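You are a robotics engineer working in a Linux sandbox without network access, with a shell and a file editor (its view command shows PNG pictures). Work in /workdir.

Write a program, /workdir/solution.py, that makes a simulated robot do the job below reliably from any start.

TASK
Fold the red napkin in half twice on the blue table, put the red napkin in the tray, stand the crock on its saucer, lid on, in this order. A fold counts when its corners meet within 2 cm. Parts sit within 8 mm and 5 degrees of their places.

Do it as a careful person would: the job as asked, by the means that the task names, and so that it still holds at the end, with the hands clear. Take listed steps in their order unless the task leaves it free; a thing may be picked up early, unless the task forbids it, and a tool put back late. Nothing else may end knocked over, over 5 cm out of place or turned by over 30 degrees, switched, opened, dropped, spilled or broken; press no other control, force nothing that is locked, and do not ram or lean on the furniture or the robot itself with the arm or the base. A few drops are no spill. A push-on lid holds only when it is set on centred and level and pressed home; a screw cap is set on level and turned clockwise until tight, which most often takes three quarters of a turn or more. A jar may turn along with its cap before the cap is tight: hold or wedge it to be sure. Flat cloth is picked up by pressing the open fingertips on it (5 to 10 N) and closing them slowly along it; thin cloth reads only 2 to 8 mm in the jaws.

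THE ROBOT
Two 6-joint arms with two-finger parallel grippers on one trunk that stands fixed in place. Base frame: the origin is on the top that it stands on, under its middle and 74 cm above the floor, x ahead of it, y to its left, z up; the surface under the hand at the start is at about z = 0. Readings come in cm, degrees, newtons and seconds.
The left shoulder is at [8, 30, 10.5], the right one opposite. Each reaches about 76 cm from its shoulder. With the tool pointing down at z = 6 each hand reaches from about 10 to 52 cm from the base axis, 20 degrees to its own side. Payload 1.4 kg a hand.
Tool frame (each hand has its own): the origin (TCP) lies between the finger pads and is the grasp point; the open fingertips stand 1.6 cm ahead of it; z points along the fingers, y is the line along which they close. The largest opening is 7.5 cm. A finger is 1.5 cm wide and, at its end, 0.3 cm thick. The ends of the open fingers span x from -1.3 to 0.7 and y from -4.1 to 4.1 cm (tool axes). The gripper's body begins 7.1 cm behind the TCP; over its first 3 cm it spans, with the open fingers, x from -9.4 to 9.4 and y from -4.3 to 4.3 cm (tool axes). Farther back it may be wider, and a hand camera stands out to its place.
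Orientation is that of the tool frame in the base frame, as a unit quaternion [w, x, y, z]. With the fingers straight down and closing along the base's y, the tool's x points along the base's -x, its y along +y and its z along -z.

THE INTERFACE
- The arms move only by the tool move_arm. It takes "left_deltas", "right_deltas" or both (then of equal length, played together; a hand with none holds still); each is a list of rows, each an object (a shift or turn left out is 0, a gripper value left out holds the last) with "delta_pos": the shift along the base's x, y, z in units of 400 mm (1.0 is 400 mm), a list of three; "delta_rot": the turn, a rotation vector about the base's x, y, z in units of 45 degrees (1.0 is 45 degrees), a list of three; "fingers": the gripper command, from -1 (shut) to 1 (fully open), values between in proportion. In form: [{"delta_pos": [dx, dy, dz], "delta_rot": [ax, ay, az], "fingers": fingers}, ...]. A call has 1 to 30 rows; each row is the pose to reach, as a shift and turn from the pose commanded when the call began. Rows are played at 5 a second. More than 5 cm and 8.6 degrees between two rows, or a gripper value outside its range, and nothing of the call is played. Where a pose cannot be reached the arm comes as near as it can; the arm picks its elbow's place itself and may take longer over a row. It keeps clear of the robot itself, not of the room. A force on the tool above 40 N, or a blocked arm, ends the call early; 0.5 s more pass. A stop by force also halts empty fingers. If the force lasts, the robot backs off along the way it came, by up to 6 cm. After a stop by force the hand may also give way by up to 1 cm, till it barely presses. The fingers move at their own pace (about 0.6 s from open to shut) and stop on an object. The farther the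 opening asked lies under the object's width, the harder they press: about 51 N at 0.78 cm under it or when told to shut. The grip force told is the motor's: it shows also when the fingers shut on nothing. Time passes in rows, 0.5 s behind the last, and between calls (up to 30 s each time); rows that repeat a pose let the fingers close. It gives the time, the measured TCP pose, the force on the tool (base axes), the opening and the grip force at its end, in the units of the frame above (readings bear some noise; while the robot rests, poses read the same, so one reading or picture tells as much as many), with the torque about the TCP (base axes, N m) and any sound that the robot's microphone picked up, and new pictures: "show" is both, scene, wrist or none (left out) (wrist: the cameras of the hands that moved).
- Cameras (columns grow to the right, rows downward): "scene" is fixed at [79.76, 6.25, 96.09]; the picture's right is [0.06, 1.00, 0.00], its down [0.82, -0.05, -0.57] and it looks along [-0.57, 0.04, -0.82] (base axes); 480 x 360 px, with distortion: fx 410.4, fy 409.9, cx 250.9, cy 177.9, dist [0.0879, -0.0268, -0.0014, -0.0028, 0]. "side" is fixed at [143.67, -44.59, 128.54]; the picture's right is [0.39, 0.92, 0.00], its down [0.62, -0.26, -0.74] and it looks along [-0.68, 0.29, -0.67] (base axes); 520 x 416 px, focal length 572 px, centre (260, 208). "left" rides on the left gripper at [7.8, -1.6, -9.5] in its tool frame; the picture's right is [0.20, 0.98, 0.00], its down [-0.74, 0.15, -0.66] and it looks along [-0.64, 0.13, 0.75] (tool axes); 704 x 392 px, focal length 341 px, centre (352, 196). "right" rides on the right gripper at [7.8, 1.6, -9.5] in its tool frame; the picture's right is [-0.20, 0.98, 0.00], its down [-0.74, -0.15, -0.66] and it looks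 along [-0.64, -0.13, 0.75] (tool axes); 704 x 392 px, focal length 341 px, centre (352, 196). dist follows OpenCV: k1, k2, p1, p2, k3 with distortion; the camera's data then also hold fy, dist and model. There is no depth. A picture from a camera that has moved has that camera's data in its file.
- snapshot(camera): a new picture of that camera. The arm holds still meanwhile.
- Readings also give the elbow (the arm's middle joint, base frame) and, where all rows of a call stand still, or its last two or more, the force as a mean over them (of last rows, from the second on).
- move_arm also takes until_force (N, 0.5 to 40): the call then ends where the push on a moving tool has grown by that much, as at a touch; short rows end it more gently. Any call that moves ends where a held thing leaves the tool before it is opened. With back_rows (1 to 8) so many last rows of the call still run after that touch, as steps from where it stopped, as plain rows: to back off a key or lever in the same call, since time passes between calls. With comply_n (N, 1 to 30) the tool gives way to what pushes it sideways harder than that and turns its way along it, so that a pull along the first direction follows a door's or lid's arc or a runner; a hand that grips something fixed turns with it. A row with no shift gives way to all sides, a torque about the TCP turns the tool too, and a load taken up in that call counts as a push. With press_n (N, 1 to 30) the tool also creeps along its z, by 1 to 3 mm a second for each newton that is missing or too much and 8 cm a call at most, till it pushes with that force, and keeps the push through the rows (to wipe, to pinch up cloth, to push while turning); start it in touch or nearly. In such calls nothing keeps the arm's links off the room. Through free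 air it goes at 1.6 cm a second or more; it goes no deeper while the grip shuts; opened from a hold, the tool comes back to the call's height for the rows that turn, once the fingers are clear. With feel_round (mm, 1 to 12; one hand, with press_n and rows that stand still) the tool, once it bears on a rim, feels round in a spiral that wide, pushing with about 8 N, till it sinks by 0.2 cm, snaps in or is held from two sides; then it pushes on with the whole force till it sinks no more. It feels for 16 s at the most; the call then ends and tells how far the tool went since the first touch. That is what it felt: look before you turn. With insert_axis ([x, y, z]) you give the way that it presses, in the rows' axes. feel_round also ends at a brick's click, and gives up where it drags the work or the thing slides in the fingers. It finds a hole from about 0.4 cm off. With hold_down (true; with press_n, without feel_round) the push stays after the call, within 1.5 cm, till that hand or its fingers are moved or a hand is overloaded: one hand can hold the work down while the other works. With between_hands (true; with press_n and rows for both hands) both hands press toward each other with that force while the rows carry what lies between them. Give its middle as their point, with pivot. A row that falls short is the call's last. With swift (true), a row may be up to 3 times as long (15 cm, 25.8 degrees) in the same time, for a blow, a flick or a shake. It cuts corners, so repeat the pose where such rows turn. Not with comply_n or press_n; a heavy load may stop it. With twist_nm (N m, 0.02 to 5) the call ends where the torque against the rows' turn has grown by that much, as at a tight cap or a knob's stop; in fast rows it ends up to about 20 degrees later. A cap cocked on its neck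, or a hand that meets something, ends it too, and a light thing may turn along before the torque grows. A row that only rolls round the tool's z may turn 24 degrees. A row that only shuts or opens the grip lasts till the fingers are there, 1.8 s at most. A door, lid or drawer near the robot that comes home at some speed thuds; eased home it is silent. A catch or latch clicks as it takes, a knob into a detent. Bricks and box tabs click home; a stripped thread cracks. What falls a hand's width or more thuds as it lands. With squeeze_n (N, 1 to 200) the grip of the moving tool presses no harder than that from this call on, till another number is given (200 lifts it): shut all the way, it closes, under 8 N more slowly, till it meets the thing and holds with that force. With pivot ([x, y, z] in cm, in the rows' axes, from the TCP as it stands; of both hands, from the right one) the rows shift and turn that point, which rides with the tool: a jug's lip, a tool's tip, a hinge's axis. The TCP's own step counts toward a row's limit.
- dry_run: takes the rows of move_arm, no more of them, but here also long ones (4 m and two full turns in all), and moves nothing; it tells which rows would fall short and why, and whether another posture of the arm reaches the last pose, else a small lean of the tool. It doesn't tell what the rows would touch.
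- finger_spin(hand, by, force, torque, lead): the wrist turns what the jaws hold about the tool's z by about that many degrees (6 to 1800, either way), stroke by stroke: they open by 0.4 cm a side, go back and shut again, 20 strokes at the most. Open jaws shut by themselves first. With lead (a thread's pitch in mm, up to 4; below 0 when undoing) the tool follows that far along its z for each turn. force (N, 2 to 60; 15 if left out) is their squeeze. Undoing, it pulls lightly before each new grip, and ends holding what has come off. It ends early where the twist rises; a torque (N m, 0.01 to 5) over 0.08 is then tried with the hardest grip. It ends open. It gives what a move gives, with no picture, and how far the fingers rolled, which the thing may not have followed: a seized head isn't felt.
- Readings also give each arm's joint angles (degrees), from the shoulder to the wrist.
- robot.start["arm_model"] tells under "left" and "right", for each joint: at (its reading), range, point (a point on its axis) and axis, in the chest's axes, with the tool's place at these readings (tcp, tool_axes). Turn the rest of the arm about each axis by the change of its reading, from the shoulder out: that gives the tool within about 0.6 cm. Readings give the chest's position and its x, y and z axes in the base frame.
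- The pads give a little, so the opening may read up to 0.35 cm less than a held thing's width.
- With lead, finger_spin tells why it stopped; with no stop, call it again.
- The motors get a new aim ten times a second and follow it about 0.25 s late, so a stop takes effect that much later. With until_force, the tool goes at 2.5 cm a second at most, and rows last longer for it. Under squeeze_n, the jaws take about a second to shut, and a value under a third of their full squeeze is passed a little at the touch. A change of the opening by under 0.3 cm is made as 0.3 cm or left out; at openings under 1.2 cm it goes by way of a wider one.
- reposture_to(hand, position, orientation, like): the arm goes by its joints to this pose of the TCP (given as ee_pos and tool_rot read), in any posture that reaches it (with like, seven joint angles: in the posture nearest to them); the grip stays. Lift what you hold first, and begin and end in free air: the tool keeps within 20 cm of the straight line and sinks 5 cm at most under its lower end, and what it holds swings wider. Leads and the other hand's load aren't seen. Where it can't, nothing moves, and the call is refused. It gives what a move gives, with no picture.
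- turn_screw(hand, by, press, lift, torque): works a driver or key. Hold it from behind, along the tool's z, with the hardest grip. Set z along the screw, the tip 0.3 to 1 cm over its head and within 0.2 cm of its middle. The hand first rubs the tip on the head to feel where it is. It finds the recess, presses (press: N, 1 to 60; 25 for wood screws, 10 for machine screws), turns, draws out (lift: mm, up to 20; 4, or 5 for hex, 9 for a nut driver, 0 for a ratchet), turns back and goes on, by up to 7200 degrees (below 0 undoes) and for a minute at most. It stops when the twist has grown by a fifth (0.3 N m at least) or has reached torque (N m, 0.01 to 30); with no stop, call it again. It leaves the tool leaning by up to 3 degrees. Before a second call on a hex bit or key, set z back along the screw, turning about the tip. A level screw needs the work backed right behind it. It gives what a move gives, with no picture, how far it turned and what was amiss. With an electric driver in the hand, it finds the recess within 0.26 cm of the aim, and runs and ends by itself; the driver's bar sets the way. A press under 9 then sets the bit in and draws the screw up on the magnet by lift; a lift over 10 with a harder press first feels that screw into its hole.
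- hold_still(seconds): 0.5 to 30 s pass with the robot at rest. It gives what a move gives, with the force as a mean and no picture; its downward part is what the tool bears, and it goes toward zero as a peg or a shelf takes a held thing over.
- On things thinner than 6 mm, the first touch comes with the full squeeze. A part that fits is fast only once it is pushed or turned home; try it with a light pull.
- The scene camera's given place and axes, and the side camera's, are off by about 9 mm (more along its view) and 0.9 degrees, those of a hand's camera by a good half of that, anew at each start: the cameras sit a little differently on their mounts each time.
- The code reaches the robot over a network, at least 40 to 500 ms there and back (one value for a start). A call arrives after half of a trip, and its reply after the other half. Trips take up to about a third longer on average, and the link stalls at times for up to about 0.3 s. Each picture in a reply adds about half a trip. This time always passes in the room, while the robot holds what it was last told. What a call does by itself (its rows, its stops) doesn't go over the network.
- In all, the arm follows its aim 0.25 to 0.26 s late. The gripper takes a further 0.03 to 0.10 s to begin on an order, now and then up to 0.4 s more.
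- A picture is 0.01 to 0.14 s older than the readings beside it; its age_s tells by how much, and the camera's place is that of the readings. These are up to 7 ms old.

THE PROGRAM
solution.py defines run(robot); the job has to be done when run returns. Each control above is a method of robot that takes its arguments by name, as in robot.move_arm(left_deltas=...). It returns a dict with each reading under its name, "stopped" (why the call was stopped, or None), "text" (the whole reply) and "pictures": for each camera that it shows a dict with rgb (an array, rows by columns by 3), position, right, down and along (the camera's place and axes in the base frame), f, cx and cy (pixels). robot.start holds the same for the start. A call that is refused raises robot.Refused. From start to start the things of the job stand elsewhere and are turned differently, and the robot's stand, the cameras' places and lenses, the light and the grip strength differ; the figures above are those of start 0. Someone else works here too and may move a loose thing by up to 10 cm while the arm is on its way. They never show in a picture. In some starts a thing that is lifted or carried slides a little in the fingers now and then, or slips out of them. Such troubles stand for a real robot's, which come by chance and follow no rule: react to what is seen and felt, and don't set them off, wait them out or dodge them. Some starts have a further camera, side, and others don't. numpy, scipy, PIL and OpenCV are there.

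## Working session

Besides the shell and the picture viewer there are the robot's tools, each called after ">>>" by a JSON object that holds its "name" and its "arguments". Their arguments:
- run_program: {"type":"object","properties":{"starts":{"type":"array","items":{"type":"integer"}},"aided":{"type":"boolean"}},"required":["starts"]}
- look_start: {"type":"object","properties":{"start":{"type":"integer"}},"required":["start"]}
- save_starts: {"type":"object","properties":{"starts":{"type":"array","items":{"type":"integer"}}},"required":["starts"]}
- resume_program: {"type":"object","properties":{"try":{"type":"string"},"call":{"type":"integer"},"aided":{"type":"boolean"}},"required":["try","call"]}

Start 0 reads:
time: 0.0
left_ee_pos: [39.11, 29.42, 11.78]
left_tool_rot: [-0.017, -0.001, 1.0, -0.006]
left_force: [-0.8, -0.3, -0.3]
left_wrist_torque: [0.0, -0.01, 0.01]
left_width: 7.5
left_gripper_force: 0.0
left_joint angles: [0.6, 25.0, 0.0, 76.0, 81.0, 89.3, 0.7]
left_elbow: [19.2, 29.89, 34.39]
right_ee_pos: [39.84, -29.4, 12.13]
right_tool_rot: [-0.009, 0.0, 1.0, 0.006]
right_force: [0.1, 0.4, 0.1]
right_wrist_torque: [0.0, -0.02, -0.02]
right_width: 7.5
right_gripper_force: 0.1
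right_joint angles: [0.6, 25.8, 0.0, 73.9, 81.3, 89.3, 0.6]
right_elbow: [19.5, -29.89, 34.32]
chest position: [-0.01, 0.0, 10.5]
chest axes: [[1.0, 0.0, 0.0], [0.0, 1.0, 0.0], [0.0, 0.0, 1.0]]
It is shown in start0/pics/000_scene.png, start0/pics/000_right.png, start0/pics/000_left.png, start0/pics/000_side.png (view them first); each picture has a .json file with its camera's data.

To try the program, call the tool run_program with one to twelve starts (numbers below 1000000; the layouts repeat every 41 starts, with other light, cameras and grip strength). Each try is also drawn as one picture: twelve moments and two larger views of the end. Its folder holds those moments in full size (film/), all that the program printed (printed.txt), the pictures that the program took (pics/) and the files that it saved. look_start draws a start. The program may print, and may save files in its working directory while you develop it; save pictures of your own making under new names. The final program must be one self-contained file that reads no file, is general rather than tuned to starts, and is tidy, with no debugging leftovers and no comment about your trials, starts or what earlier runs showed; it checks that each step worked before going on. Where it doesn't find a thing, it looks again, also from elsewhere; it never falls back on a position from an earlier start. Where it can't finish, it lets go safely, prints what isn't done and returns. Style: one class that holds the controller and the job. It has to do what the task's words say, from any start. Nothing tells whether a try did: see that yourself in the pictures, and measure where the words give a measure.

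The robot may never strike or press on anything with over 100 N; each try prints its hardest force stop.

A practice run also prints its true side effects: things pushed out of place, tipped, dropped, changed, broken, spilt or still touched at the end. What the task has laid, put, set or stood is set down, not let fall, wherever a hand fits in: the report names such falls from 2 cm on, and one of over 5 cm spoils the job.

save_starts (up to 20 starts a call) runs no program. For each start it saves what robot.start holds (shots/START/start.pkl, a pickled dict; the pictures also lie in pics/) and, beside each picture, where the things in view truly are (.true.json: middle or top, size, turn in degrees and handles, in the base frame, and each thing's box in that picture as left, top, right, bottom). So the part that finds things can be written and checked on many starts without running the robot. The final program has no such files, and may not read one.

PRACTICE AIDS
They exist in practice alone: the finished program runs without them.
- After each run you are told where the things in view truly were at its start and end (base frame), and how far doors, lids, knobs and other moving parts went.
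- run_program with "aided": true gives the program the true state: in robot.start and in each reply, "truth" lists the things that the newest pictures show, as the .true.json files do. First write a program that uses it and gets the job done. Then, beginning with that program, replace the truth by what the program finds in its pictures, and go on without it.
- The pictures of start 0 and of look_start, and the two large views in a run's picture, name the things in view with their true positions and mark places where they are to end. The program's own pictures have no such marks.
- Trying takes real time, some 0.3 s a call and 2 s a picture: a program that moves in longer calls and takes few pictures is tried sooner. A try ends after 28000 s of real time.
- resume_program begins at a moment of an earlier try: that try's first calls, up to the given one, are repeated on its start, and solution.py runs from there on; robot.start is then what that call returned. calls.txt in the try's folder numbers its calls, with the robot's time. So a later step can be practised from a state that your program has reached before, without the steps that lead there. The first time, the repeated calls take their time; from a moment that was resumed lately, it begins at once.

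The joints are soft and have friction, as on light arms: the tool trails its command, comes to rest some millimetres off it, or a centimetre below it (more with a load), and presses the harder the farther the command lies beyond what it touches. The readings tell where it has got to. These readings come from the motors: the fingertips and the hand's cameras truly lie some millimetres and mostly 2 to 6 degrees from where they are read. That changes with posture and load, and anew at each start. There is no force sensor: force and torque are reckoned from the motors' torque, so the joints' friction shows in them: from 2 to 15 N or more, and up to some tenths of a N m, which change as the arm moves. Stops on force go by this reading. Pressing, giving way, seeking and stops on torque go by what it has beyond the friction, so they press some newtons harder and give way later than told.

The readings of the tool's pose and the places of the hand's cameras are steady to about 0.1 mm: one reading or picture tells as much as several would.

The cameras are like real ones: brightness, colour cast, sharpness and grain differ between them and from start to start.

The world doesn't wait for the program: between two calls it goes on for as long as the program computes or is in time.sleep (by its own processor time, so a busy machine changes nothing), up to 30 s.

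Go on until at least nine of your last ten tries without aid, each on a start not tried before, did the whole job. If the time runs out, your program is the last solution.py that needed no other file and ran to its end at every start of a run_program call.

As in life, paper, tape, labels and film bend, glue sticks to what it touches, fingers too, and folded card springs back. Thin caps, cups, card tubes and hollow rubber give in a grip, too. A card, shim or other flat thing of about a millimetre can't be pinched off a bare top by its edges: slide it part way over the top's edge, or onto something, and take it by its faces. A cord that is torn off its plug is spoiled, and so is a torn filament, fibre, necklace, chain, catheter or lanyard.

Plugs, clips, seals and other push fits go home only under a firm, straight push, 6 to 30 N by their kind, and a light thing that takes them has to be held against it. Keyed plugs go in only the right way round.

```bash
cd /workdir; ls -laR . | head -50; cat start0/pics/*.json; nproc; free -g; python3 -c "import cv2, scipy, numpy; print(cv2.__version__, scipy.__version__, numpy.__version__)"
```

```text
.:
total 16
drwxr-xr-x  4 agent agent 4096 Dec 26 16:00 .
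drwxr-xr-x 22 root  root  4096 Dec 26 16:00 ..
drwxr-xr-x  2 agent agent 4096 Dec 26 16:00 pics
drwxr-xr-x  3 agent agent 4096 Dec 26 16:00 start0

./pics:
total 8
drwxr-xr-x 2 agent agent 4096 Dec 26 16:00 .
drwxr-xr-x 4 agent agent 4096 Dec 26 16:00 ..

./start0:
total 12
drwxr-xr-x 3 agent agent 4096 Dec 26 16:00 .
drwxr-xr-x 4 agent agent 4096 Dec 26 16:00 ..
drwxr-xr-x 2 agent agent 4096 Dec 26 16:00 pics

./start0/pics:
total 1252
drwxr-xr-x 2 agent agent   4096 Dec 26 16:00 .
drwxr-xr-x 3 agent agent   4096 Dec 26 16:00 ..
-rw-r--r-- 1 agent agent    196 Jan  1  1970 000_left.json
-rw-r--r-- 1 agent agent 320395 Jan  1  1970 000_left.png
-rw-r--r-- 1 agent agent    196 Jan  1  1970 000_right.json
-rw-r--r-- 1 agent agent 364880 Jan  1  1970 000_right.png
-rw-r--r-- 1 agent agent    273 Jan  1  1970 000_scene.json
-rw-r--r-- 1 agent agent 218387 Jan  1  1970 000_scene.png
-rw-r--r-- 1 agent agent    196 Jan  1  1970 000_side.json
-rw-r--r-- 1 agent agent 340887 Jan  1  1970 000_side.png
{"position": [31.59, 27.86, 21.51], "right": [-0.2057, 0.9786, -0.0046], "down": [0.7603, 0.1627, 0.6289], "along": [0.6161, 0.1259, -0.7776], "f": 340.7, "cx": 352.0, "cy": 196.0, "age_s": 0.036}{"position": [32.15, -27.94, 21.8], "right": [0.2018, 0.9794, 0.0077], "down": [0.7493, -0.1595, 0.6426], "along": [0.6307, -0.1239, -0.7661], "f": 340.7, "cx": 352.0, "cy": 196.0, "age_s": 0.029}{"position": [79.76, 6.25, 96.09], "right": [0.0645, 0.9979, 0.0], "down": [0.8216, -0.0531, -0.5676], "along": [-0.5664, 0.0366, -0.8233], "f": 410.4, "cx": 250.9, "cy": 177.9, "fy": 409.9, "dist": [0.0879, -0.0268, -0.0014, -0.0028, 0], "model": "radial", "age_s": 0.033}{"position": [143.67, -44.59, 128.54], "right": [0.385, 0.9229, 0.0], "down": [0.6195, -0.2584, -0.7412], "along": [-0.6841, 0.2854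, -0.6713], "f": 571.5, "cx": 260.0, "cy": 208.0, "age_s": 0.017}2
               total        used        free      shared  buff/cache   available
Mem:               3           0           3           0           0           3
Swap:              0           0           0
4.12.0 1.16.1 2.3.5
```

View /workdir/start0/pics/000_scene.png

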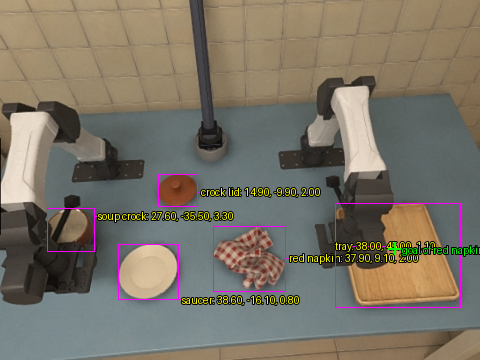

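View /workdir/start0/pics/000_side.png

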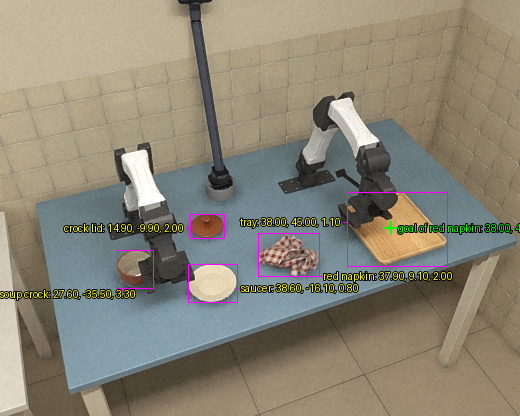

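View /workdir/start0/pics/000_left.png

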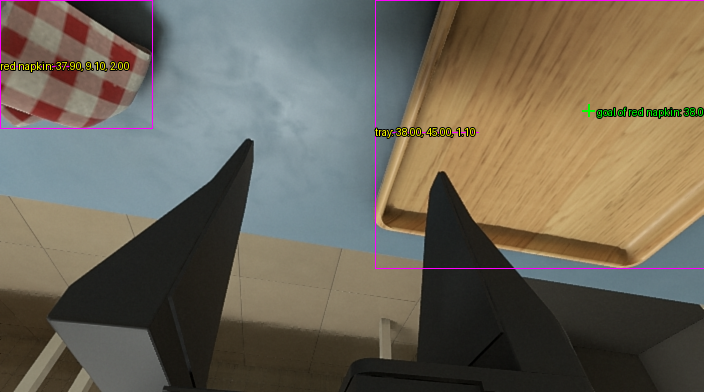

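View /workdir/start0/pics/000_right.png

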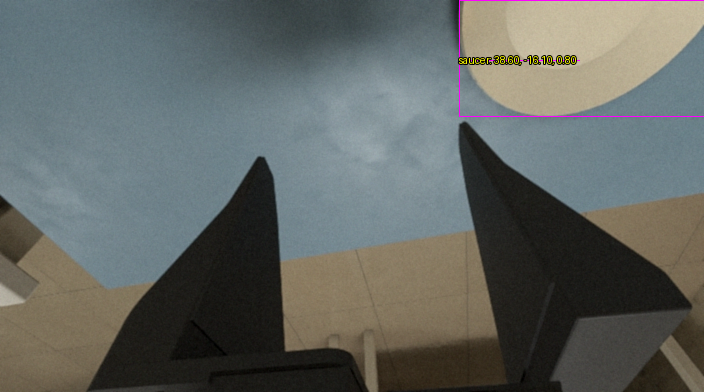

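>>> {"name": "save_starts", "arguments": {"starts": [0,1,2,3,4,5,6,7,8,9,10,11,12,13,14,15,16,17,18,19]}}

```text
shots/0: start.pkl, pics/000_scene.true.json, pics/000_right.true.json, pics/000_left.true.json, pics/000_side.true.json
shots/1: start.pkl, pics/000_scene.true.json, pics/000_right.true.json, pics/000_left.true.json, pics/000_side.true.json
shots/2: start.pkl, pics/000_scene.true.json, pics/000_right.true.json, pics/000_left.true.json, pics/000_side.true.json
shots/3: start.pkl, pics/000_scene.true.json, pics/000_right.true.json, pics/000_left.true.json, pics/000_side.true.json
shots/4: start.pkl, pics/000_scene.true.json, pics/000_right.true.json, pics/000_left.true.json, pics/000_side.true.json
shots/5: start.pkl, pics/000_scene.true.json, pics/000_right.true.json, pics/000_left.true.json, pics/000_side.true.json
shots/6: start.pkl, pics/000_scene.true.json, pics/000_right.true.json, pics/000_left.true.json, pics/000_side.true.json
shots/7: start.pkl, pics/000_scene.true.json, pics/000_right.true.json, pics/000_left.true.json, pics/000_side.true.json
shots/8: start.pkl, pics/000_scene.true.json, pics/000_right.true.json, pics/000_left.true.json, pics/000_side.true.json
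shots/9: start.pkl, pics/000_scene.true.json, pics/000_right.true.json, pics/000_left.true.json, pics/000_side.true.json
shots/10: start.pkl, pics/000_scene.true.json, pics/000_right.true.json, pics/000_left.true.json, pics/000_side.true.json
shots/11: start.pkl, pics/000_scene.true.json, pics/000_right.true.json, pics/000_left.true.json, pics/000_side.true.json
shots/12: start.pkl, pics/000_scene.true.json, pics/000_right.true.json, pics/000_left.true.json, pics/000_side.true.json
shots/13: start.pkl, pics/000_scene.true.json, pics/000_right.true.json, pics/000_left.true.json, pics/000_side.true.json
shots/14: start.pkl, pics/000_scene.true.json, pics/000_right.true.json, pics/000_left.true.json, pics/000_side.true.json
shots/15: start.pkl, pics/000_scene.true.json, pics/000_right.true.json, pics/000_left.true.json, pics/000_side.true.json
shots/16: start.pkl, pics/000_scene.true.json, pics/000_right.true.json, pics/000_left.true.json, pics/000_side.true.json
shots/17: start.pkl, pics/000_scene.true.json, pics/000_right.true.json, pics/000_left.true.json, pics/000_side.true.json
shots/18: start.pkl, pics/000_scene.true.json, pics/000_right.true.json, pics/000_left.true.json, pics/000_side.true.json
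shots/19: start.pkl, pics/000_scene.true.json, pics/000_right.true.json, pics/000_left.true.json, pics/000_side.true.json
```

```bash
cd /workdir; ls shots/0 shots/0/pics; cat shots/0/pics/000_scene.true.json; echo; python3 -c "
import pickle
d=pickle.load(open('shots/0/start.pkl','rb'))
for k,v in d.items():
    if k=='pictures':
        for c,p in v.items(): print(c,{a:(b.shape if a=='rgb' else b) for a,b in p.items()})
    else: print(k,repr(v))
"
```

```text
shots/0:
pics
start.pkl

shots/0/pics:
000_left.json
000_left.png
000_left.true.json
000_right.json
000_right.png
000_right.true.json
000_scene.json
000_scene.png
000_scene.true.json
000_side.json
000_side.png
000_side.true.json
{"time_s": 0.0, "things": [{"name": "red napkin", "centre": [37.9, 9.1, 2.0], "corners": [[29.0, 13.9, 0.2], [35.4, -0.5, 0.1], [44.2, 6.7, 0.1], [41.3, 16.8, 2.1]], "top_z": 6.9, "own_corners": [[44.2, 6.7, 0.1], [40.2, 15.4, 0.1], [29.0, 13.9, 0.2], [40.5, 4.3, 2.8]], "lies_open": 0.18, "box": [213, 226, 285, 291]}, {"name": "blue table", "top": [19.5, 10.0, 0.0], "size": [138.0, 73.0], "yaw": 90.0}, {"name": "tray tray", "top": [38.0, 45.0, 0.6], "size": [22.8, 24.8], "yaw": 90.0}, {"name": "saucer", "centre": [38.6, -16.1, 0.8], "size": [14.0, 14.0, 1.6], "yaw": 8.0, "tilt": 0, "foot_top_z": [0.0, 1.6], "box": [118, 244, 178, 299]}, {"name": "soup crock", "centre": [27.6, -35.5, 3.3], "size": [10.6, 10.6, 6.5], "yaw": 54.0, "tilt": 0, "foot_top_z": [0.0, 6.5], "box": [47, 208, 94, 251]}, {"name": "crock lid", "centre": [14.9, -9.9, 2.0], "size": [10.8, 10.8, 4.0], "yaw": -35.0, "tilt": 0, "foot_top_z": [0.0, 4.0], "box": [158, 174, 197, 206]}, {"name": "tray", "centre": [38.0, 45.0, 1.1], "size": [24.0, 26.0, 2.2], "yaw": 90.0, "tilt": 0, "foot_top_z": [0.0, 2.2], "box": [335, 203,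 460, 307]}]}
stopped None
text 'time: 0.0\nleft_ee_pos: [39.11, 29.42, 11.78]\nleft_tool_rot: [-0.017, -0.001, 1.0, -0.006]\nleft_force: [-0.8, -0.3, -0.3]\nleft_wrist_torque: [0.0, -0.01, 0.01]\nleft_width: 7.5\nleft_gripper_force: 0.0\nleft_joint angles: [0.6, 25.0, 0.0, 76.0, 81.0, 89.3, 0.7]\nleft_elbow: [19.2, 29.89, 34.39]\nright_ee_pos: [39.84, -29.4, 12.13]\nright_tool_rot: [-0.009, 0.0, 1.0, 0.006]\nright_force: [0.1, 0.4, 0.1]\nright_wrist_torque: [0.0, -0.02, -0.02]\nright_width: 7.5\nright_gripper_force: 0.1\nright_joint angles: [0.6, 25.8, 0.0, 73.9, 81.3, 89.3, 0.6]\nright_elbow: [19.5, -29.89, 34.32]\nchest position: [-0.01, 0.0, 10.5]\nchest axes: [[1.0, 0.0, 0.0], [0.0, 1.0, 0.0], [0.0, 0.0, 1.0]]'
time 0.0
left_ee_pos [39.11, 29.42, 11.78]
left_tool_rot [-0.017, -0.001, 1.0, -0.006]
left_force [-0.8, -0.3, -0.3]
left_wrist_torque [0.0, -0.01, 0.01]
left_width 7.5
left_gripper_force 0.0
left_joint angles [0.6, 25.0, 0.0, 76.0, 81.0, 89.3, 0.7]
left_elbow [19.2, 29.89, 34.39]
right_ee_pos [39.84, -29.4, 12.13]
right_tool_rot [-0.009, 0.0, 1.0, 0.006]
right_force [0.1, 0.4, 0.1]
right_wrist_torque [0.0, -0.02, -0.02]
right_width 7.5
right_gripper_force 0.1
right_joint angles [0.6, 25.8, 0.0, 73.9, 81.3, 89.3, 0.6]
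right_elbow [19.5, -29.89, 34.32]
chest position [-0.01, 0.0, 10.5]
chest axes [[1.0, 0.0, 0.0], [0.0, 1.0, 0.0], [0.0, 0.0, 1.0]]
scene {'position': array([79.76,  6.25, 96.09]), 'right': array([0.0645, 0.9979, 0.    ]), 'down': array([ 0.8216, -0.0531, -0.5676]), 'along': array([-0.5664,  0.0366, -0.8233]), 'f': 410.4, 'cx': 250.9, 'cy': 177.9, 'fy': 409.9, 'dist': array([ 0.0879, -0.0268, -0.0014, -0.0028,  0.    ]), 'model': 'radial', 'age_s': 0.033, 'rgb': (360, 480, 3)}
right {'position': array([ 32.15, -27.94,  21.8 ]), 'right': array([0.2018, 0.9794, 0.0077]), 'down': array([ 0.7493, -0.1595,  0.6426]), 'along': array([ 0.6307, -0.1239, -0.7661]), 'f': 340.7, 'cx': 352.0, 'cy': 196.0, 'age_s': 0.029, 'rgb': (392, 704, 3)}
left {'position': array([31.59, 27.86, 21.51]), 'right': array([-0.2057,  0.9786, -0.0046]), 'down': array([0.7603, 0.1627, 0.6289]), 'along': array([ 0.6161,  0.1259, -0.7776]), 'f': 340.7, 'cx': 352.0, 'cy': 196.0, 'age_s': 0.036, 'rgb': (392, 704, 3)}
side {'position': array([143.67, -44.59, 128.54]), 'right': array([0.385 , 0.9229, 0.    ]), 'down': array([ 0.6195, -0.2584, -0.7412]), 'along': array([-0.6841,  0.2854, -0.6713]), 'f': 571.5, 'cx': 260.0, 'cy': 208.0, 'age_s': 0.017, 'rgb': (416, 520, 3)}
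arm_model {'left': {'at': [0.57, 25.02, 0.0, 75.99, 81.02, 89.31, 0.67], 'range': [[-148.0, 173.0], [-88.0, 118.0], [0.0, 0.0], [2.0, 175.0], [-88.0, 88.0], [2.0, 178.0], [-118.0, 118.0]], 'point': [[6.0, 30.0, -4.09], [8.0, 29.98, 0.0], [8.0, 29.98, 0.0], [19.17, 29.87, 23.93], [44.36, 29.62, 25.14], [48.05, 29.58, 17.6], [43.97, 29.58, 14.21]], 'axis': [[0.0, 0.0, -1.0], [0.0099, 1.0, 0.0], [0.0, 0.0, 0.0], [0.0099, 1.0, 0.0], [0.0099, 1.0, 0.0], [0.9993, -0.0099, -0.0354], [0.0355, 0.0116, 0.9993]], 'slides': [False, False, False, False, False, False, False], 'tcp': [39.11, 29.42, 1.28], 'tool_axes': [[-0.9994, -0.0017, 0.0355], [-0.0021, 0.9999, -0.0115], [-0.0355, -0.0116, -0.9993]]}, 'right': {'at': [0.6, 25.84, 0.0, 73.85, 81.29, 89.34, 0.6], 'range': [[-148.0, 173.0], [-88.0, 118.0], [0.0, 0.0], [2.0, 175.0], [-88.0, 88.0], [2.0, 178.0], [-118.0, 118.0]], 'point': [[6.0, -30.0, -4.09], [8.0, -29.98, 0.0], [8.0, -29.98, 0.0], [19.51, -29.86, 23.76], [44.66, -29.59, 25.56], [48.49, -29.55, 18.09], [44.48, -29.55, 14.63]], 'axis': [[0.0, 0.0, 1.0], [-0.0105, 0.9999, 0.0], [0.0, 0.0, 0.0], [-0.0105, 0.9999, 0.0], [-0.0105, 0.9999, 0.0], [-0.9998, -0.0105, 0.0171], [-0.0172, 0.0114, -0.9998]], 'slides': [False, False, False, False, False, False, False], 'tcp': [39.85, -29.41, 1.61], 'tool_axes': [[-0.9999, -0.0001, 0.0172], [0.0001, 0.9999, 0.0114], [-0.0172, 0.0114, -0.9998]]}}
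```

>>> {"name": "save_starts", "arguments": {"starts": [20,21,22,23,24,25,26,27,28,29,30,31,32,33,34,35,36,37,38,39]}}

```text
shots/20: start.pkl, pics/000_scene.true.json, pics/000_right.true.json, pics/000_left.true.json, pics/000_side.true.json
shots/21: start.pkl, pics/000_scene.true.json, pics/000_right.true.json, pics/000_left.true.json, pics/000_side.true.json
shots/22: start.pkl, pics/000_scene.true.json, pics/000_right.true.json, pics/000_left.true.json, pics/000_side.true.json
shots/23: start.pkl, pics/000_scene.true.json, pics/000_right.true.json, pics/000_left.true.json, pics/000_side.true.json
shots/24: start.pkl, pics/000_scene.true.json, pics/000_right.true.json, pics/000_left.true.json, pics/000_side.true.json
shots/25: start.pkl, pics/000_scene.true.json, pics/000_right.true.json, pics/000_left.true.json, pics/000_side.true.json
shots/26: start.pkl, pics/000_scene.true.json, pics/000_right.true.json, pics/000_left.true.json, pics/000_side.true.json
shots/27: start.pkl, pics/000_scene.true.json, pics/000_right.true.json, pics/000_left.true.json, pics/000_side.true.json
shots/28: start.pkl, pics/000_scene.true.json, pics/000_right.true.json, pics/000_left.true.json, pics/000_side.true.json
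shots/29: start.pkl, pics/000_scene.true.json, pics/000_right.true.json, pics/000_left.true.json, pics/000_side.true.json
shots/30: start.pkl, pics/000_scene.true.json, pics/000_right.true.json, pics/000_left.true.json, pics/000_side.true.json
shots/31: start.pkl, pics/000_scene.true.json, pics/000_right.true.json, pics/000_left.true.json, pics/000_side.true.json
shots/32: start.pkl, pics/000_scene.true.json, pics/000_right.true.json, pics/000_left.true.json, pics/000_side.true.json
shots/33: start.pkl, pics/000_scene.true.json, pics/000_right.true.json, pics/000_left.true.json, pics/000_side.true.json
shots/34: start.pkl, pics/000_scene.true.json, pics/000_right.true.json, pics/000_left.true.json, pics/000_side.true.json
shots/35: start.pkl, pics/000_scene.true.json, pics/000_right.true.json, pics/000_left.true.json, pics/000_side.true.json
shots/36: start.pkl, pics/000_scene.true.json, pics/000_right.true.json, pics/000_left.true.json, pics/000_side.true.json
shots/37: start.pkl, pics/000_scene.true.json, pics/000_right.true.json, pics/000_left.true.json, pics/000_side.true.json
shots/38: start.pkl, pics/000_scene.true.json, pics/000_right.true.json, pics/000_left.true.json, pics/000_side.true.json
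shots/39: start.pkl, pics/000_scene.true.json, pics/000_right.true.json, pics/000_left.true.json, pics/000_side.true.json
```

```bash
cd /workdir; mkdir -p tmp; cat > tmp/ov.py <<'E'
import json,pickle,numpy as np,cv2
ims=[]
for s in range(40):
    t=json.load(open(f'shots/{s}/pics/000_scene.true.json'))['things']
    d=pickle.load(open(f'shots/{s}/start.pkl','rb'))
    o=f'{s} '
    for x in t:
        if x['name']=='red napkin': o+=f"nap {x['centre']} open {x['lies_open']} top {x['top_z']}| "
        elif x['name']=='blue table': o+=f"tab {x['top']} {x['size']} {x['yaw']}| "
        elif x['name']=='tray tray': pass
        else: o+=f"{x['name']} {x['centre'][:2]} {x['size']} {x['yaw'] if x['name']=='tray' else ''}| "
    print(o, list(d['pictures']))
    im=d['pictures']['scene']['rgb'].copy()
    cv2.putText(im,str(s),(5,25),0,0.9,(255,255,0),2)
    ims.append(cv2.resize(im,(480,360)))
for k in range(0,40,12):
    a=ims[k:k+12]
    while len(a)<12:a.append(a[0]*0)
    cv2.imwrite(f'tmp/ov{k//12}.png',np.vstack([np.hstack(a[i:i+4]) for i in range(0,12,4)])[...,::-1])
E
python3 tmp/ov.py
```

```text
0 nap [37.9, 9.1, 2.0] open 0.18 top 6.9| tab [19.5, 10.0, 0.0] [138.0, 73.0] 90.0| saucer [38.6, -16.1] [14.0, 14.0, 1.6] | soup crock [27.6, -35.5] [10.6, 10.6, 6.5] | crock lid [14.9, -9.9] [10.8, 10.8, 4.0] | tray [38.0, 45.0] [24.0, 26.0, 2.2] 90.0|  ['scene', 'right', 'left', 'side']
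1 nap [27.8, -27.8, 1.6] open 0.28 top 5.9| tab [19.5, -30.0, 0.0] [138.0, 73.0] 90.0| saucer [40.2, -73.2] [14.0, 14.0, 1.6] | soup crock [24.0, -77.4] [10.6, 10.6, 6.5] | crock lid [11.2, -50.1] [10.8, 10.8, 4.0] | tray [38.0, 5.0] [24.0, 26.0, 2.2] 90.0|  ['scene', 'right', 'left', 'side']
2 nap [26.7, 14.2, 2.0] open 0.18 top 5.5| tab [14.5, 10.0, 0.0] [138.0, 73.0] 90.0| saucer [38.4, -15.5] [14.0, 14.0, 1.6] | soup crock [30.6, -33.6] [10.6, 10.6, 6.5] | crock lid [13.8, -12.3] [10.8, 10.8, 4.0] | tray [33.0, 45.0] [24.0, 26.0, 2.2] 90.0|  ['scene', 'right', 'left', 'side']
3 nap [27.0, 7.0, 2.0] open 0.19 top 8.0| tab [14.5, 5.0, 0.0] [138.0, 73.0] 90.0| saucer [41.0, -21.2] [14.0, 14.0, 1.6] | soup crock [23.4, -40.0] [10.6, 10.6, 6.5] | crock lid [20.0, -14.6] [10.8, 10.8, 4.0] | tray [33.0, 40.0] [24.0, 26.0, 2.2] 90.0|  ['scene', 'right', 'left', 'side']
4 nap [28.7, 11.8, 2.1] open 0.19 top 6.1| tab [14.5, 5.0, 0.0] [138.0, 73.0] 90.0| saucer [37.5, -37.0] [14.0, 14.0, 1.6] | soup crock [18.7, -35.1] [10.6, 10.6, 6.5] | crock lid [15.7, -12.4] [10.8, 10.8, 4.0] | tray [33.0, 40.0] [24.0, 26.0, 2.2] 90.0|  ['scene', 'right', 'left', 'side']
5 nap [26.1, 16.1, 2.2] open 0.19 top 6.8| tab [19.5, 15.0, 0.0] [138.0, 73.0] 90.0| saucer [46.5, -22.5] [14.0, 14.0, 1.6] | soup crock [24.8, -24.3] [10.6, 10.6, 6.5] | crock lid [15.5, -9.5] [10.8, 10.8, 4.0] | tray [38.0, 50.0] [24.0, 26.0, 2.2] 90.0|  ['scene', 'right', 'left', 'side']
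6 nap [21.5, 37.1, 1.9] open 0.2 top 7.3| tab [14.5, 35.0, 0.0] [138.0, 73.0] 90.0| saucer [42.6, 2.8] [14.0, 14.0, 1.6] | soup crock [18.5, -1.3] [10.6, 10.6, 6.5] | crock lid [17.0, 17.7] [10.8, 10.8, 4.0] | tray [33.0, 70.0] [24.0, 26.0, 2.2] 90.0|  ['scene', 'right', 'left', 'side']
7 nap [34.6, 15.0, 1.5] open 0.27 top 4.7| tab [19.5, 10.0, 0.0] [138.0, 73.0] 90.0| saucer [42.6, -7.2] [14.0, 14.0, 1.6] | soup crock [29.2, -28.7] [10.6, 10.6, 6.5] | crock lid [17.0, -13.8] [10.8, 10.8, 4.0] | tray [38.0, 45.0] [24.0, 26.0, 2.2] 90.0|  ['scene', 'right', 'left', 'side']
8 nap [23.0, -28.4, 1.7] open 0.2 top 5.7| saucer [40.6, -59.3] [14.0, 14.0, 1.6] | soup crock [31.2, -78.5] [10.6, 10.6, 6.5] | crock lid [10.8, -55.0] [10.8, 10.8, 4.0] | tray [38.0, 5.0] [24.0, 26.0, 2.2] 90.0|  ['scene', 'right', 'left', 'side']
9 nap [28.8, 6.2, 2.5] open 0.17 top 6.6| tab [19.5, 0.0, 0.0] [138.0, 73.0] 90.0| saucer [45.0, -30.6] [14.0, 14.0, 1.6] | soup crock [22.5, -43.8] [10.6, 10.6, 6.5] | crock lid [12.5, -11.4] [10.8, 10.8, 4.0] | tray [38.0, 35.0] [24.0, 26.0, 2.2] 90.0|  ['scene', 'right', 'left', 'side']
10 nap [25.2, -19.2, 1.6] open 0.29 top 5.5| tab [14.5, -25.0, 0.0] [138.0, 73.0] 90.0| saucer [37.0, -47.1] [14.0, 14.0, 1.6] | soup crock [37.1, -65.1] [10.6, 10.6, 6.5] | crock lid [10.3, -53.9] [10.8, 10.8, 4.0] | tray [33.0, 10.0] [24.0, 26.0, 2.2] 90.0|  ['scene', 'right', 'left', 'side']
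11 nap [35.2, 2.9, 1.9] open 0.19 top 6.3| tab [19.5, 0.0, 0.0] [138.0, 73.0] 90.0| saucer [43.8, -29.4] [14.0, 14.0, 1.6] | soup crock [23.9, -35.6] [10.6, 10.6, 6.5] | crock lid [13.5, -5.7] [10.8, 10.8, 4.0] | tray [38.0, 35.0] [24.0, 26.0, 2.2] 90.0|  ['scene', 'right', 'left', 'side']
12 nap [33.4, 10.5, 1.8] open 0.19 top 7.1| tab [19.5, 5.0, 0.0] [138.0, 73.0] 90.0| saucer [40.1, -10.7] [14.0, 14.0, 1.6] | soup crock [36.5, -37.1] [10.6, 10.6, 6.5] | crock lid [12.1, -10.9] [10.8, 10.8, 4.0] | tray [38.0, 40.0] [24.0, 26.0, 2.2] 90.0|  ['scene', 'right', 'left', 'side']
13 nap [33.0, 18.3, 2.1] open 0.19 top 5.7| tab [19.5, 15.0, 0.0] [138.0, 73.0] 90.0| saucer [42.8, -11.9] [14.0, 14.0, 1.6] | soup crock [22.8, -19.0] [10.6, 10.6, 6.5] | crock lid [14.5, 5.0] [10.8, 10.8, 4.0] | tray [38.0, 50.0] [24.0, 26.0, 2.2] 90.0|  ['scene', 'right', 'left', 'side']
14 nap [26.5, 36.7, 1.9] open 0.19 top 7.2| tab [14.5, 35.0, 0.0] [138.0, 73.0] 90.0| saucer [36.7, -10.5] [14.0, 14.0, 1.6] | soup crock [13.4, -2.5] [10.6, 10.6, 6.5] | crock lid [24.2, 19.5] [10.8, 10.8, 4.0] | tray [33.0, 70.0] [24.0, 26.0, 2.2] 90.0|  ['scene', 'right', 'left', 'side']
15 nap [29.5, 4.7, 2.0] open 0.18 top 7.0| tab [14.5, 5.0, 0.0] [138.0, 73.0] 90.0| saucer [36.5, -38.7] [14.0, 14.0, 1.6] | soup crock [17.7, -37.1] [10.6, 10.6, 6.5] | crock lid [14.5, -14.2] [10.8, 10.8, 4.0] | tray [33.0, 40.0] [24.0, 26.0, 2.2] 90.0|  ['scene', 'right', 'left', 'side']
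16 nap [28.6, -2.3, 2.2] open 0.2 top 6.8| tab [14.5, -5.0, 0.0] [138.0, 73.0] 90.0| saucer [41.9, -26.8] [14.0, 14.0, 1.6] | soup crock [15.7, -43.8] [10.6, 10.6, 6.5] | crock lid [21.3, -25.2] [10.8, 10.8, 4.0] | tray [33.0, 30.0] [24.0, 26.0, 2.2] 90.0|  ['scene', 'right', 'left', 'side']
17 nap [22.7, 38.1, 2.1] open 0.19 top 7.9| tab [14.5, 35.0, 0.0] [138.0, 73.0] 90.0| saucer [39.0, 11.0] [14.0, 14.0, 1.6] | soup crock [20.6, -9.4] [10.6, 10.6, 6.5] | crock lid [16.9, 9.5] [10.8, 10.8, 4.0] | tray [33.0, 70.0] [24.0, 26.0, 2.2] 90.0|  ['scene', 'right', 'left', 'side']
18 nap [29.8, -18.9, 2.0] open 0.18 top 6.9| tab [14.5, -25.0, 0.0] [138.0, 73.0] 90.0| saucer [36.2, -41.7] [14.0, 14.0, 1.6] | soup crock [5.5, -66.3] [10.6, 10.6, 6.5] | crock lid [15.0, -49.9] [10.8, 10.8, 4.0] | tray [33.0, 10.0] [24.0, 26.0, 2.2] 90.0|  ['scene', 'right', 'left', 'side']
19 nap [16.9, 12.7, 1.6] open 0.25 top 4.7| tab [9.5, 10.0, 0.0] [138.0, 73.0] 90.0| saucer [32.0, -7.4] [14.0, 14.0, 1.6] | soup crock [20.7, -34.2] [10.6, 10.6, 6.5] | crock lid [8.0, -13.1] [10.8, 10.8, 4.0] | tray [28.0, 45.0] [24.0, 26.0, 2.2] 90.0|  ['scene', 'right', 'left', 'side']
20 nap [41.3, 23.2, 2.3] open 0.19 top 7.4| tab [27.9, 28.6, 0.0] [138.0, 73.0] 45.0| saucer [14.9, -6.4] [14.0, 14.0, 1.6] | soup crock [5.8, 13.4] [10.6, 10.6, 6.5] | crock lid [29.3, 6.1] [10.8, 10.8, 4.0] | tray [65.8, 40.3] [24.0, 26.0, 2.2] 45.0|  ['scene', 'right', 'left', 'side']
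21 nap [19.9, -4.8, 1.6] open 0.29 top 6.1| tab [14.5, -5.0, 0.0] [138.0, 73.0] 90.0| saucer [39.3, -32.7] [14.0, 14.0, 1.6] | soup crock [14.2, -44.3] [10.6, 10.6, 6.5] | crock lid [21.0, -21.2] [10.8, 10.8, 4.0] | tray [33.0, 30.0] [24.0, 26.0, 2.2] 90.0|  ['scene', 'right', 'left', 'side']
22 nap [23.5, 9.1, 2.2] open 0.18 top 6.7| tab [14.5, 5.0, 0.0] [138.0, 73.0] 90.0| saucer [41.3, -17.7] [14.0, 14.0, 1.6] | soup crock [36.2, -35.7] [10.6, 10.6, 6.5] | crock lid [12.6, -13.8] [10.8, 10.8, 4.0] | tray [33.0, 40.0] [24.0, 26.0, 2.2] 90.0|  ['scene', 'right', 'left', 'side']
23 nap [18.5, 7.2, 1.9] open 0.2 top 8.5| saucer [40.5, -24.9] [14.0, 14.0, 1.6] | soup crock [22.3, -31.3] [10.6, 10.6, 6.5] | crock lid [15.3, -10.0] [10.8, 10.8, 4.0] | tray [33.0, 40.0] [24.0, 26.0, 2.2] 90.0|  ['scene', 'right', 'left', 'side']
24 nap [32.1, -27.8, 1.8] open 0.29 top 5.9| tab [14.5, -25.0, 0.0] [138.0, 73.0] 90.0| saucer [42.2, -54.9] [14.0, 14.0, 1.6] | soup crock [19.2, -73.2] [10.6, 10.6, 6.5] | crock lid [12.3, -48.1] [10.8, 10.8, 4.0] | tray [33.0, 10.0] [24.0, 26.0, 2.2] 90.0|  ['scene', 'right', 'left', 'side']
25 nap [26.1, 10.6, 2.1] open 0.2 top 7.3| tab [9.5, 10.0, 0.0] [138.0, 73.0] 90.0| saucer [34.5, -17.8] [14.0, 14.0, 1.6] | soup crock [28.2, -38.7] [10.6, 10.6, 6.5] | crock lid [7.9, -14.6] [10.8, 10.8, 4.0] | tray [28.0, 45.0] [24.0, 26.0, 2.2] 90.0|  ['scene', 'right', 'left', 'side']
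26 nap [33.9, 0.6, 1.9] open 0.2 top 6.3| tab [19.5, 0.0, 0.0] [138.0, 73.0] 90.0| saucer [40.2, -38.6] [14.0, 14.0, 1.6] | soup crock [20.9, -43.3] [10.6, 10.6, 6.5] | crock lid [13.8, -17.3] [10.8, 10.8, 4.0] | tray [38.0, 35.0] [24.0, 26.0, 2.2] 90.0|  ['scene', 'right', 'left', 'side']
27 nap [21.6, 6.6, 1.8] open 0.28 top 5.9| saucer [41.7, -25.2] [14.0, 14.0, 1.6] | soup crock [17.5, -39.3] [10.6, 10.6, 6.5] | crock lid [13.4, -12.1] [10.8, 10.8, 4.0] | tray [33.0, 40.0] [24.0, 26.0, 2.2] 90.0|  ['scene', 'right', 'left', 'side']
28 nap [32.6, 2.1, 1.6] open 0.28 top 5.8| tab [19.5, 0.0, 0.0] [138.0, 73.0] 90.0| saucer [45.5, -25.7] [14.0, 14.0, 1.6] | soup crock [21.5, -36.2] [10.6, 10.6, 6.5] | crock lid [10.5, -13.0] [10.8, 10.8, 4.0] | tray [38.0, 35.0] [24.0, 26.0, 2.2] 90.0|  ['scene', 'right', 'left', 'side']
29 nap [22.0, 38.1, 2.4] open 0.18 top 9.2| tab [14.5, 35.0, 0.0] [138.0, 73.0] 90.0| saucer [39.2, 17.8] [14.0, 14.0, 1.6] | soup crock [9.7, -10.1] [10.6, 10.6, 6.5] | crock lid [19.3, 14.8] [10.8, 10.8, 4.0] | tray [33.0, 70.0] [24.0, 26.0, 2.2] 90.0|  ['scene', 'right', 'left', 'side']
30 nap [33.1, 2.7, 2.1] open 0.18 top 6.6| tab [19.5, 0.0, 0.0] [138.0, 73.0] 90.0| saucer [44.9, -42.3] [14.0, 14.0, 1.6] | soup crock [28.9, -38.1] [10.6, 10.6, 6.5] | crock lid [11.5, -14.4] [10.8, 10.8, 4.0] | tray [38.0, 35.0] [24.0, 26.0, 2.2] 90.0|  ['scene', 'right', 'left', 'side']
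31 nap [37.3, -33.2, 2.1] open 0.19 top 6.7| tab [19.5, -30.0, 0.0] [138.0, 73.0] 90.0| saucer [39.3, -54.5] [14.0, 14.0, 1.6] | soup crock [16.8, -72.1] [10.6, 10.6, 6.5] | crock lid [10.8, -48.5] [10.8, 10.8, 4.0] | tray [38.0, 5.0] [24.0, 26.0, 2.2] 90.0|  ['scene', 'right', 'left', 'side']
32 nap [27.8, 31.2, 2.2] open 0.2 top 7.2| saucer [42.3, 4.7] [14.0, 14.0, 1.6] | soup crock [16.6, -11.0] [10.6, 10.6, 6.5] | crock lid [15.1, 15.7] [10.8, 10.8, 4.0] | tray [38.0, 65.0] [24.0, 26.0, 2.2] 90.0|  ['scene', 'right', 'left', 'side']
33 nap [27.6, -0.7, 1.8] open 0.24 top 6.2| tab [14.5, 5.0, 0.0] [138.0, 73.0] 90.0| saucer [43.3, -15.0] [14.0, 14.0, 1.6] | soup crock [17.9, -40.9] [10.6, 10.6, 6.5] | crock lid [20.4, -13.8] [10.8, 10.8, 4.0] | tray [33.0, 40.0] [24.0, 26.0, 2.2] 90.0|  ['scene', 'right', 'left', 'side']
34 nap [37.4, -6.8, 1.9] open 0.23 top 5.5| tab [19.5, -10.0, 0.0] [138.0, 73.0] 90.0| saucer [37.1, -37.0] [14.0, 14.0, 1.6] | soup crock [11.3, -47.2] [10.6, 10.6, 6.5] | crock lid [16.4, -19.1] [10.8, 10.8, 4.0] | tray [38.0, 25.0] [24.0, 26.0, 2.2] 90.0|  ['scene', 'right', 'left', 'side']
35 nap [27.9, -20.2, 1.9] open 0.19 top 6.9| tab [14.5, -25.0, 0.0] [138.0, 73.0] 90.0| saucer [42.4, -47.9] [14.0, 14.0, 1.6] | soup crock [21.3, -67.8] [10.6, 10.6, 6.5] | crock lid [11.9, -47.7] [10.8, 10.8, 4.0] | tray [33.0, 10.0] [24.0, 26.0, 2.2] 90.0|  ['scene', 'right', 'left', 'side']
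36 nap [27.5, 12.7, 1.4] open 0.3 top 4.8| tab [14.5, 5.0, 0.0] [138.0, 73.0] 90.0| saucer [39.7, -18.0] [14.0, 14.0, 1.6] | soup crock [28.7, -45.0] [10.6, 10.6, 6.5] | crock lid [12.6, -13.2] [10.8, 10.8, 4.0] | tray [33.0, 40.0] [24.0, 26.0, 2.2] 90.0|  ['scene', 'right', 'left', 'side']
37 nap [30.5, 21.1, 2.0] open 0.2 top 7.8| tab [19.5, 15.0, 0.0] [138.0, 73.0] 90.0| saucer [47.8, -19.2] [14.0, 14.0, 1.6] | soup crock [31.2, -34.2] [10.6, 10.6, 6.5] | crock lid [23.7, -5.5] [10.8, 10.8, 4.0] | tray [38.0, 50.0] [24.0, 26.0, 2.2] 90.0|  ['scene', 'right', 'left', 'side']
38 nap [27.4, 30.9, 2.1] open 0.19 top 7.2| tab [14.5, 35.0, 0.0] [138.0, 73.0] 90.0| saucer [39.9, 7.3] [14.0, 14.0, 1.6] | soup crock [36.6, -11.6] [10.6, 10.6, 6.5] | crock lid [16.9, 0.7] [10.8, 10.8, 4.0] | tray [33.0, 70.0] [24.0, 26.0, 2.2] 90.0|  ['scene', 'right', 'left', 'side']
39 nap [37.8, 2.0, 1.6] open 0.28 top 4.7| tab [19.5, 0.0, 0.0] [138.0, 73.0] 90.0| saucer [47.3, -25.0] [14.0, 14.0, 1.6] | soup crock [29.5, -40.2] [10.6, 10.6, 6.5] | crock lid [15.8, -11.6] [10.8, 10.8, 4.0] | tray [38.0, 35.0] [24.0, 26.0, 2.2] 90.0|  ['scene', 'right', 'left', 'side']
```

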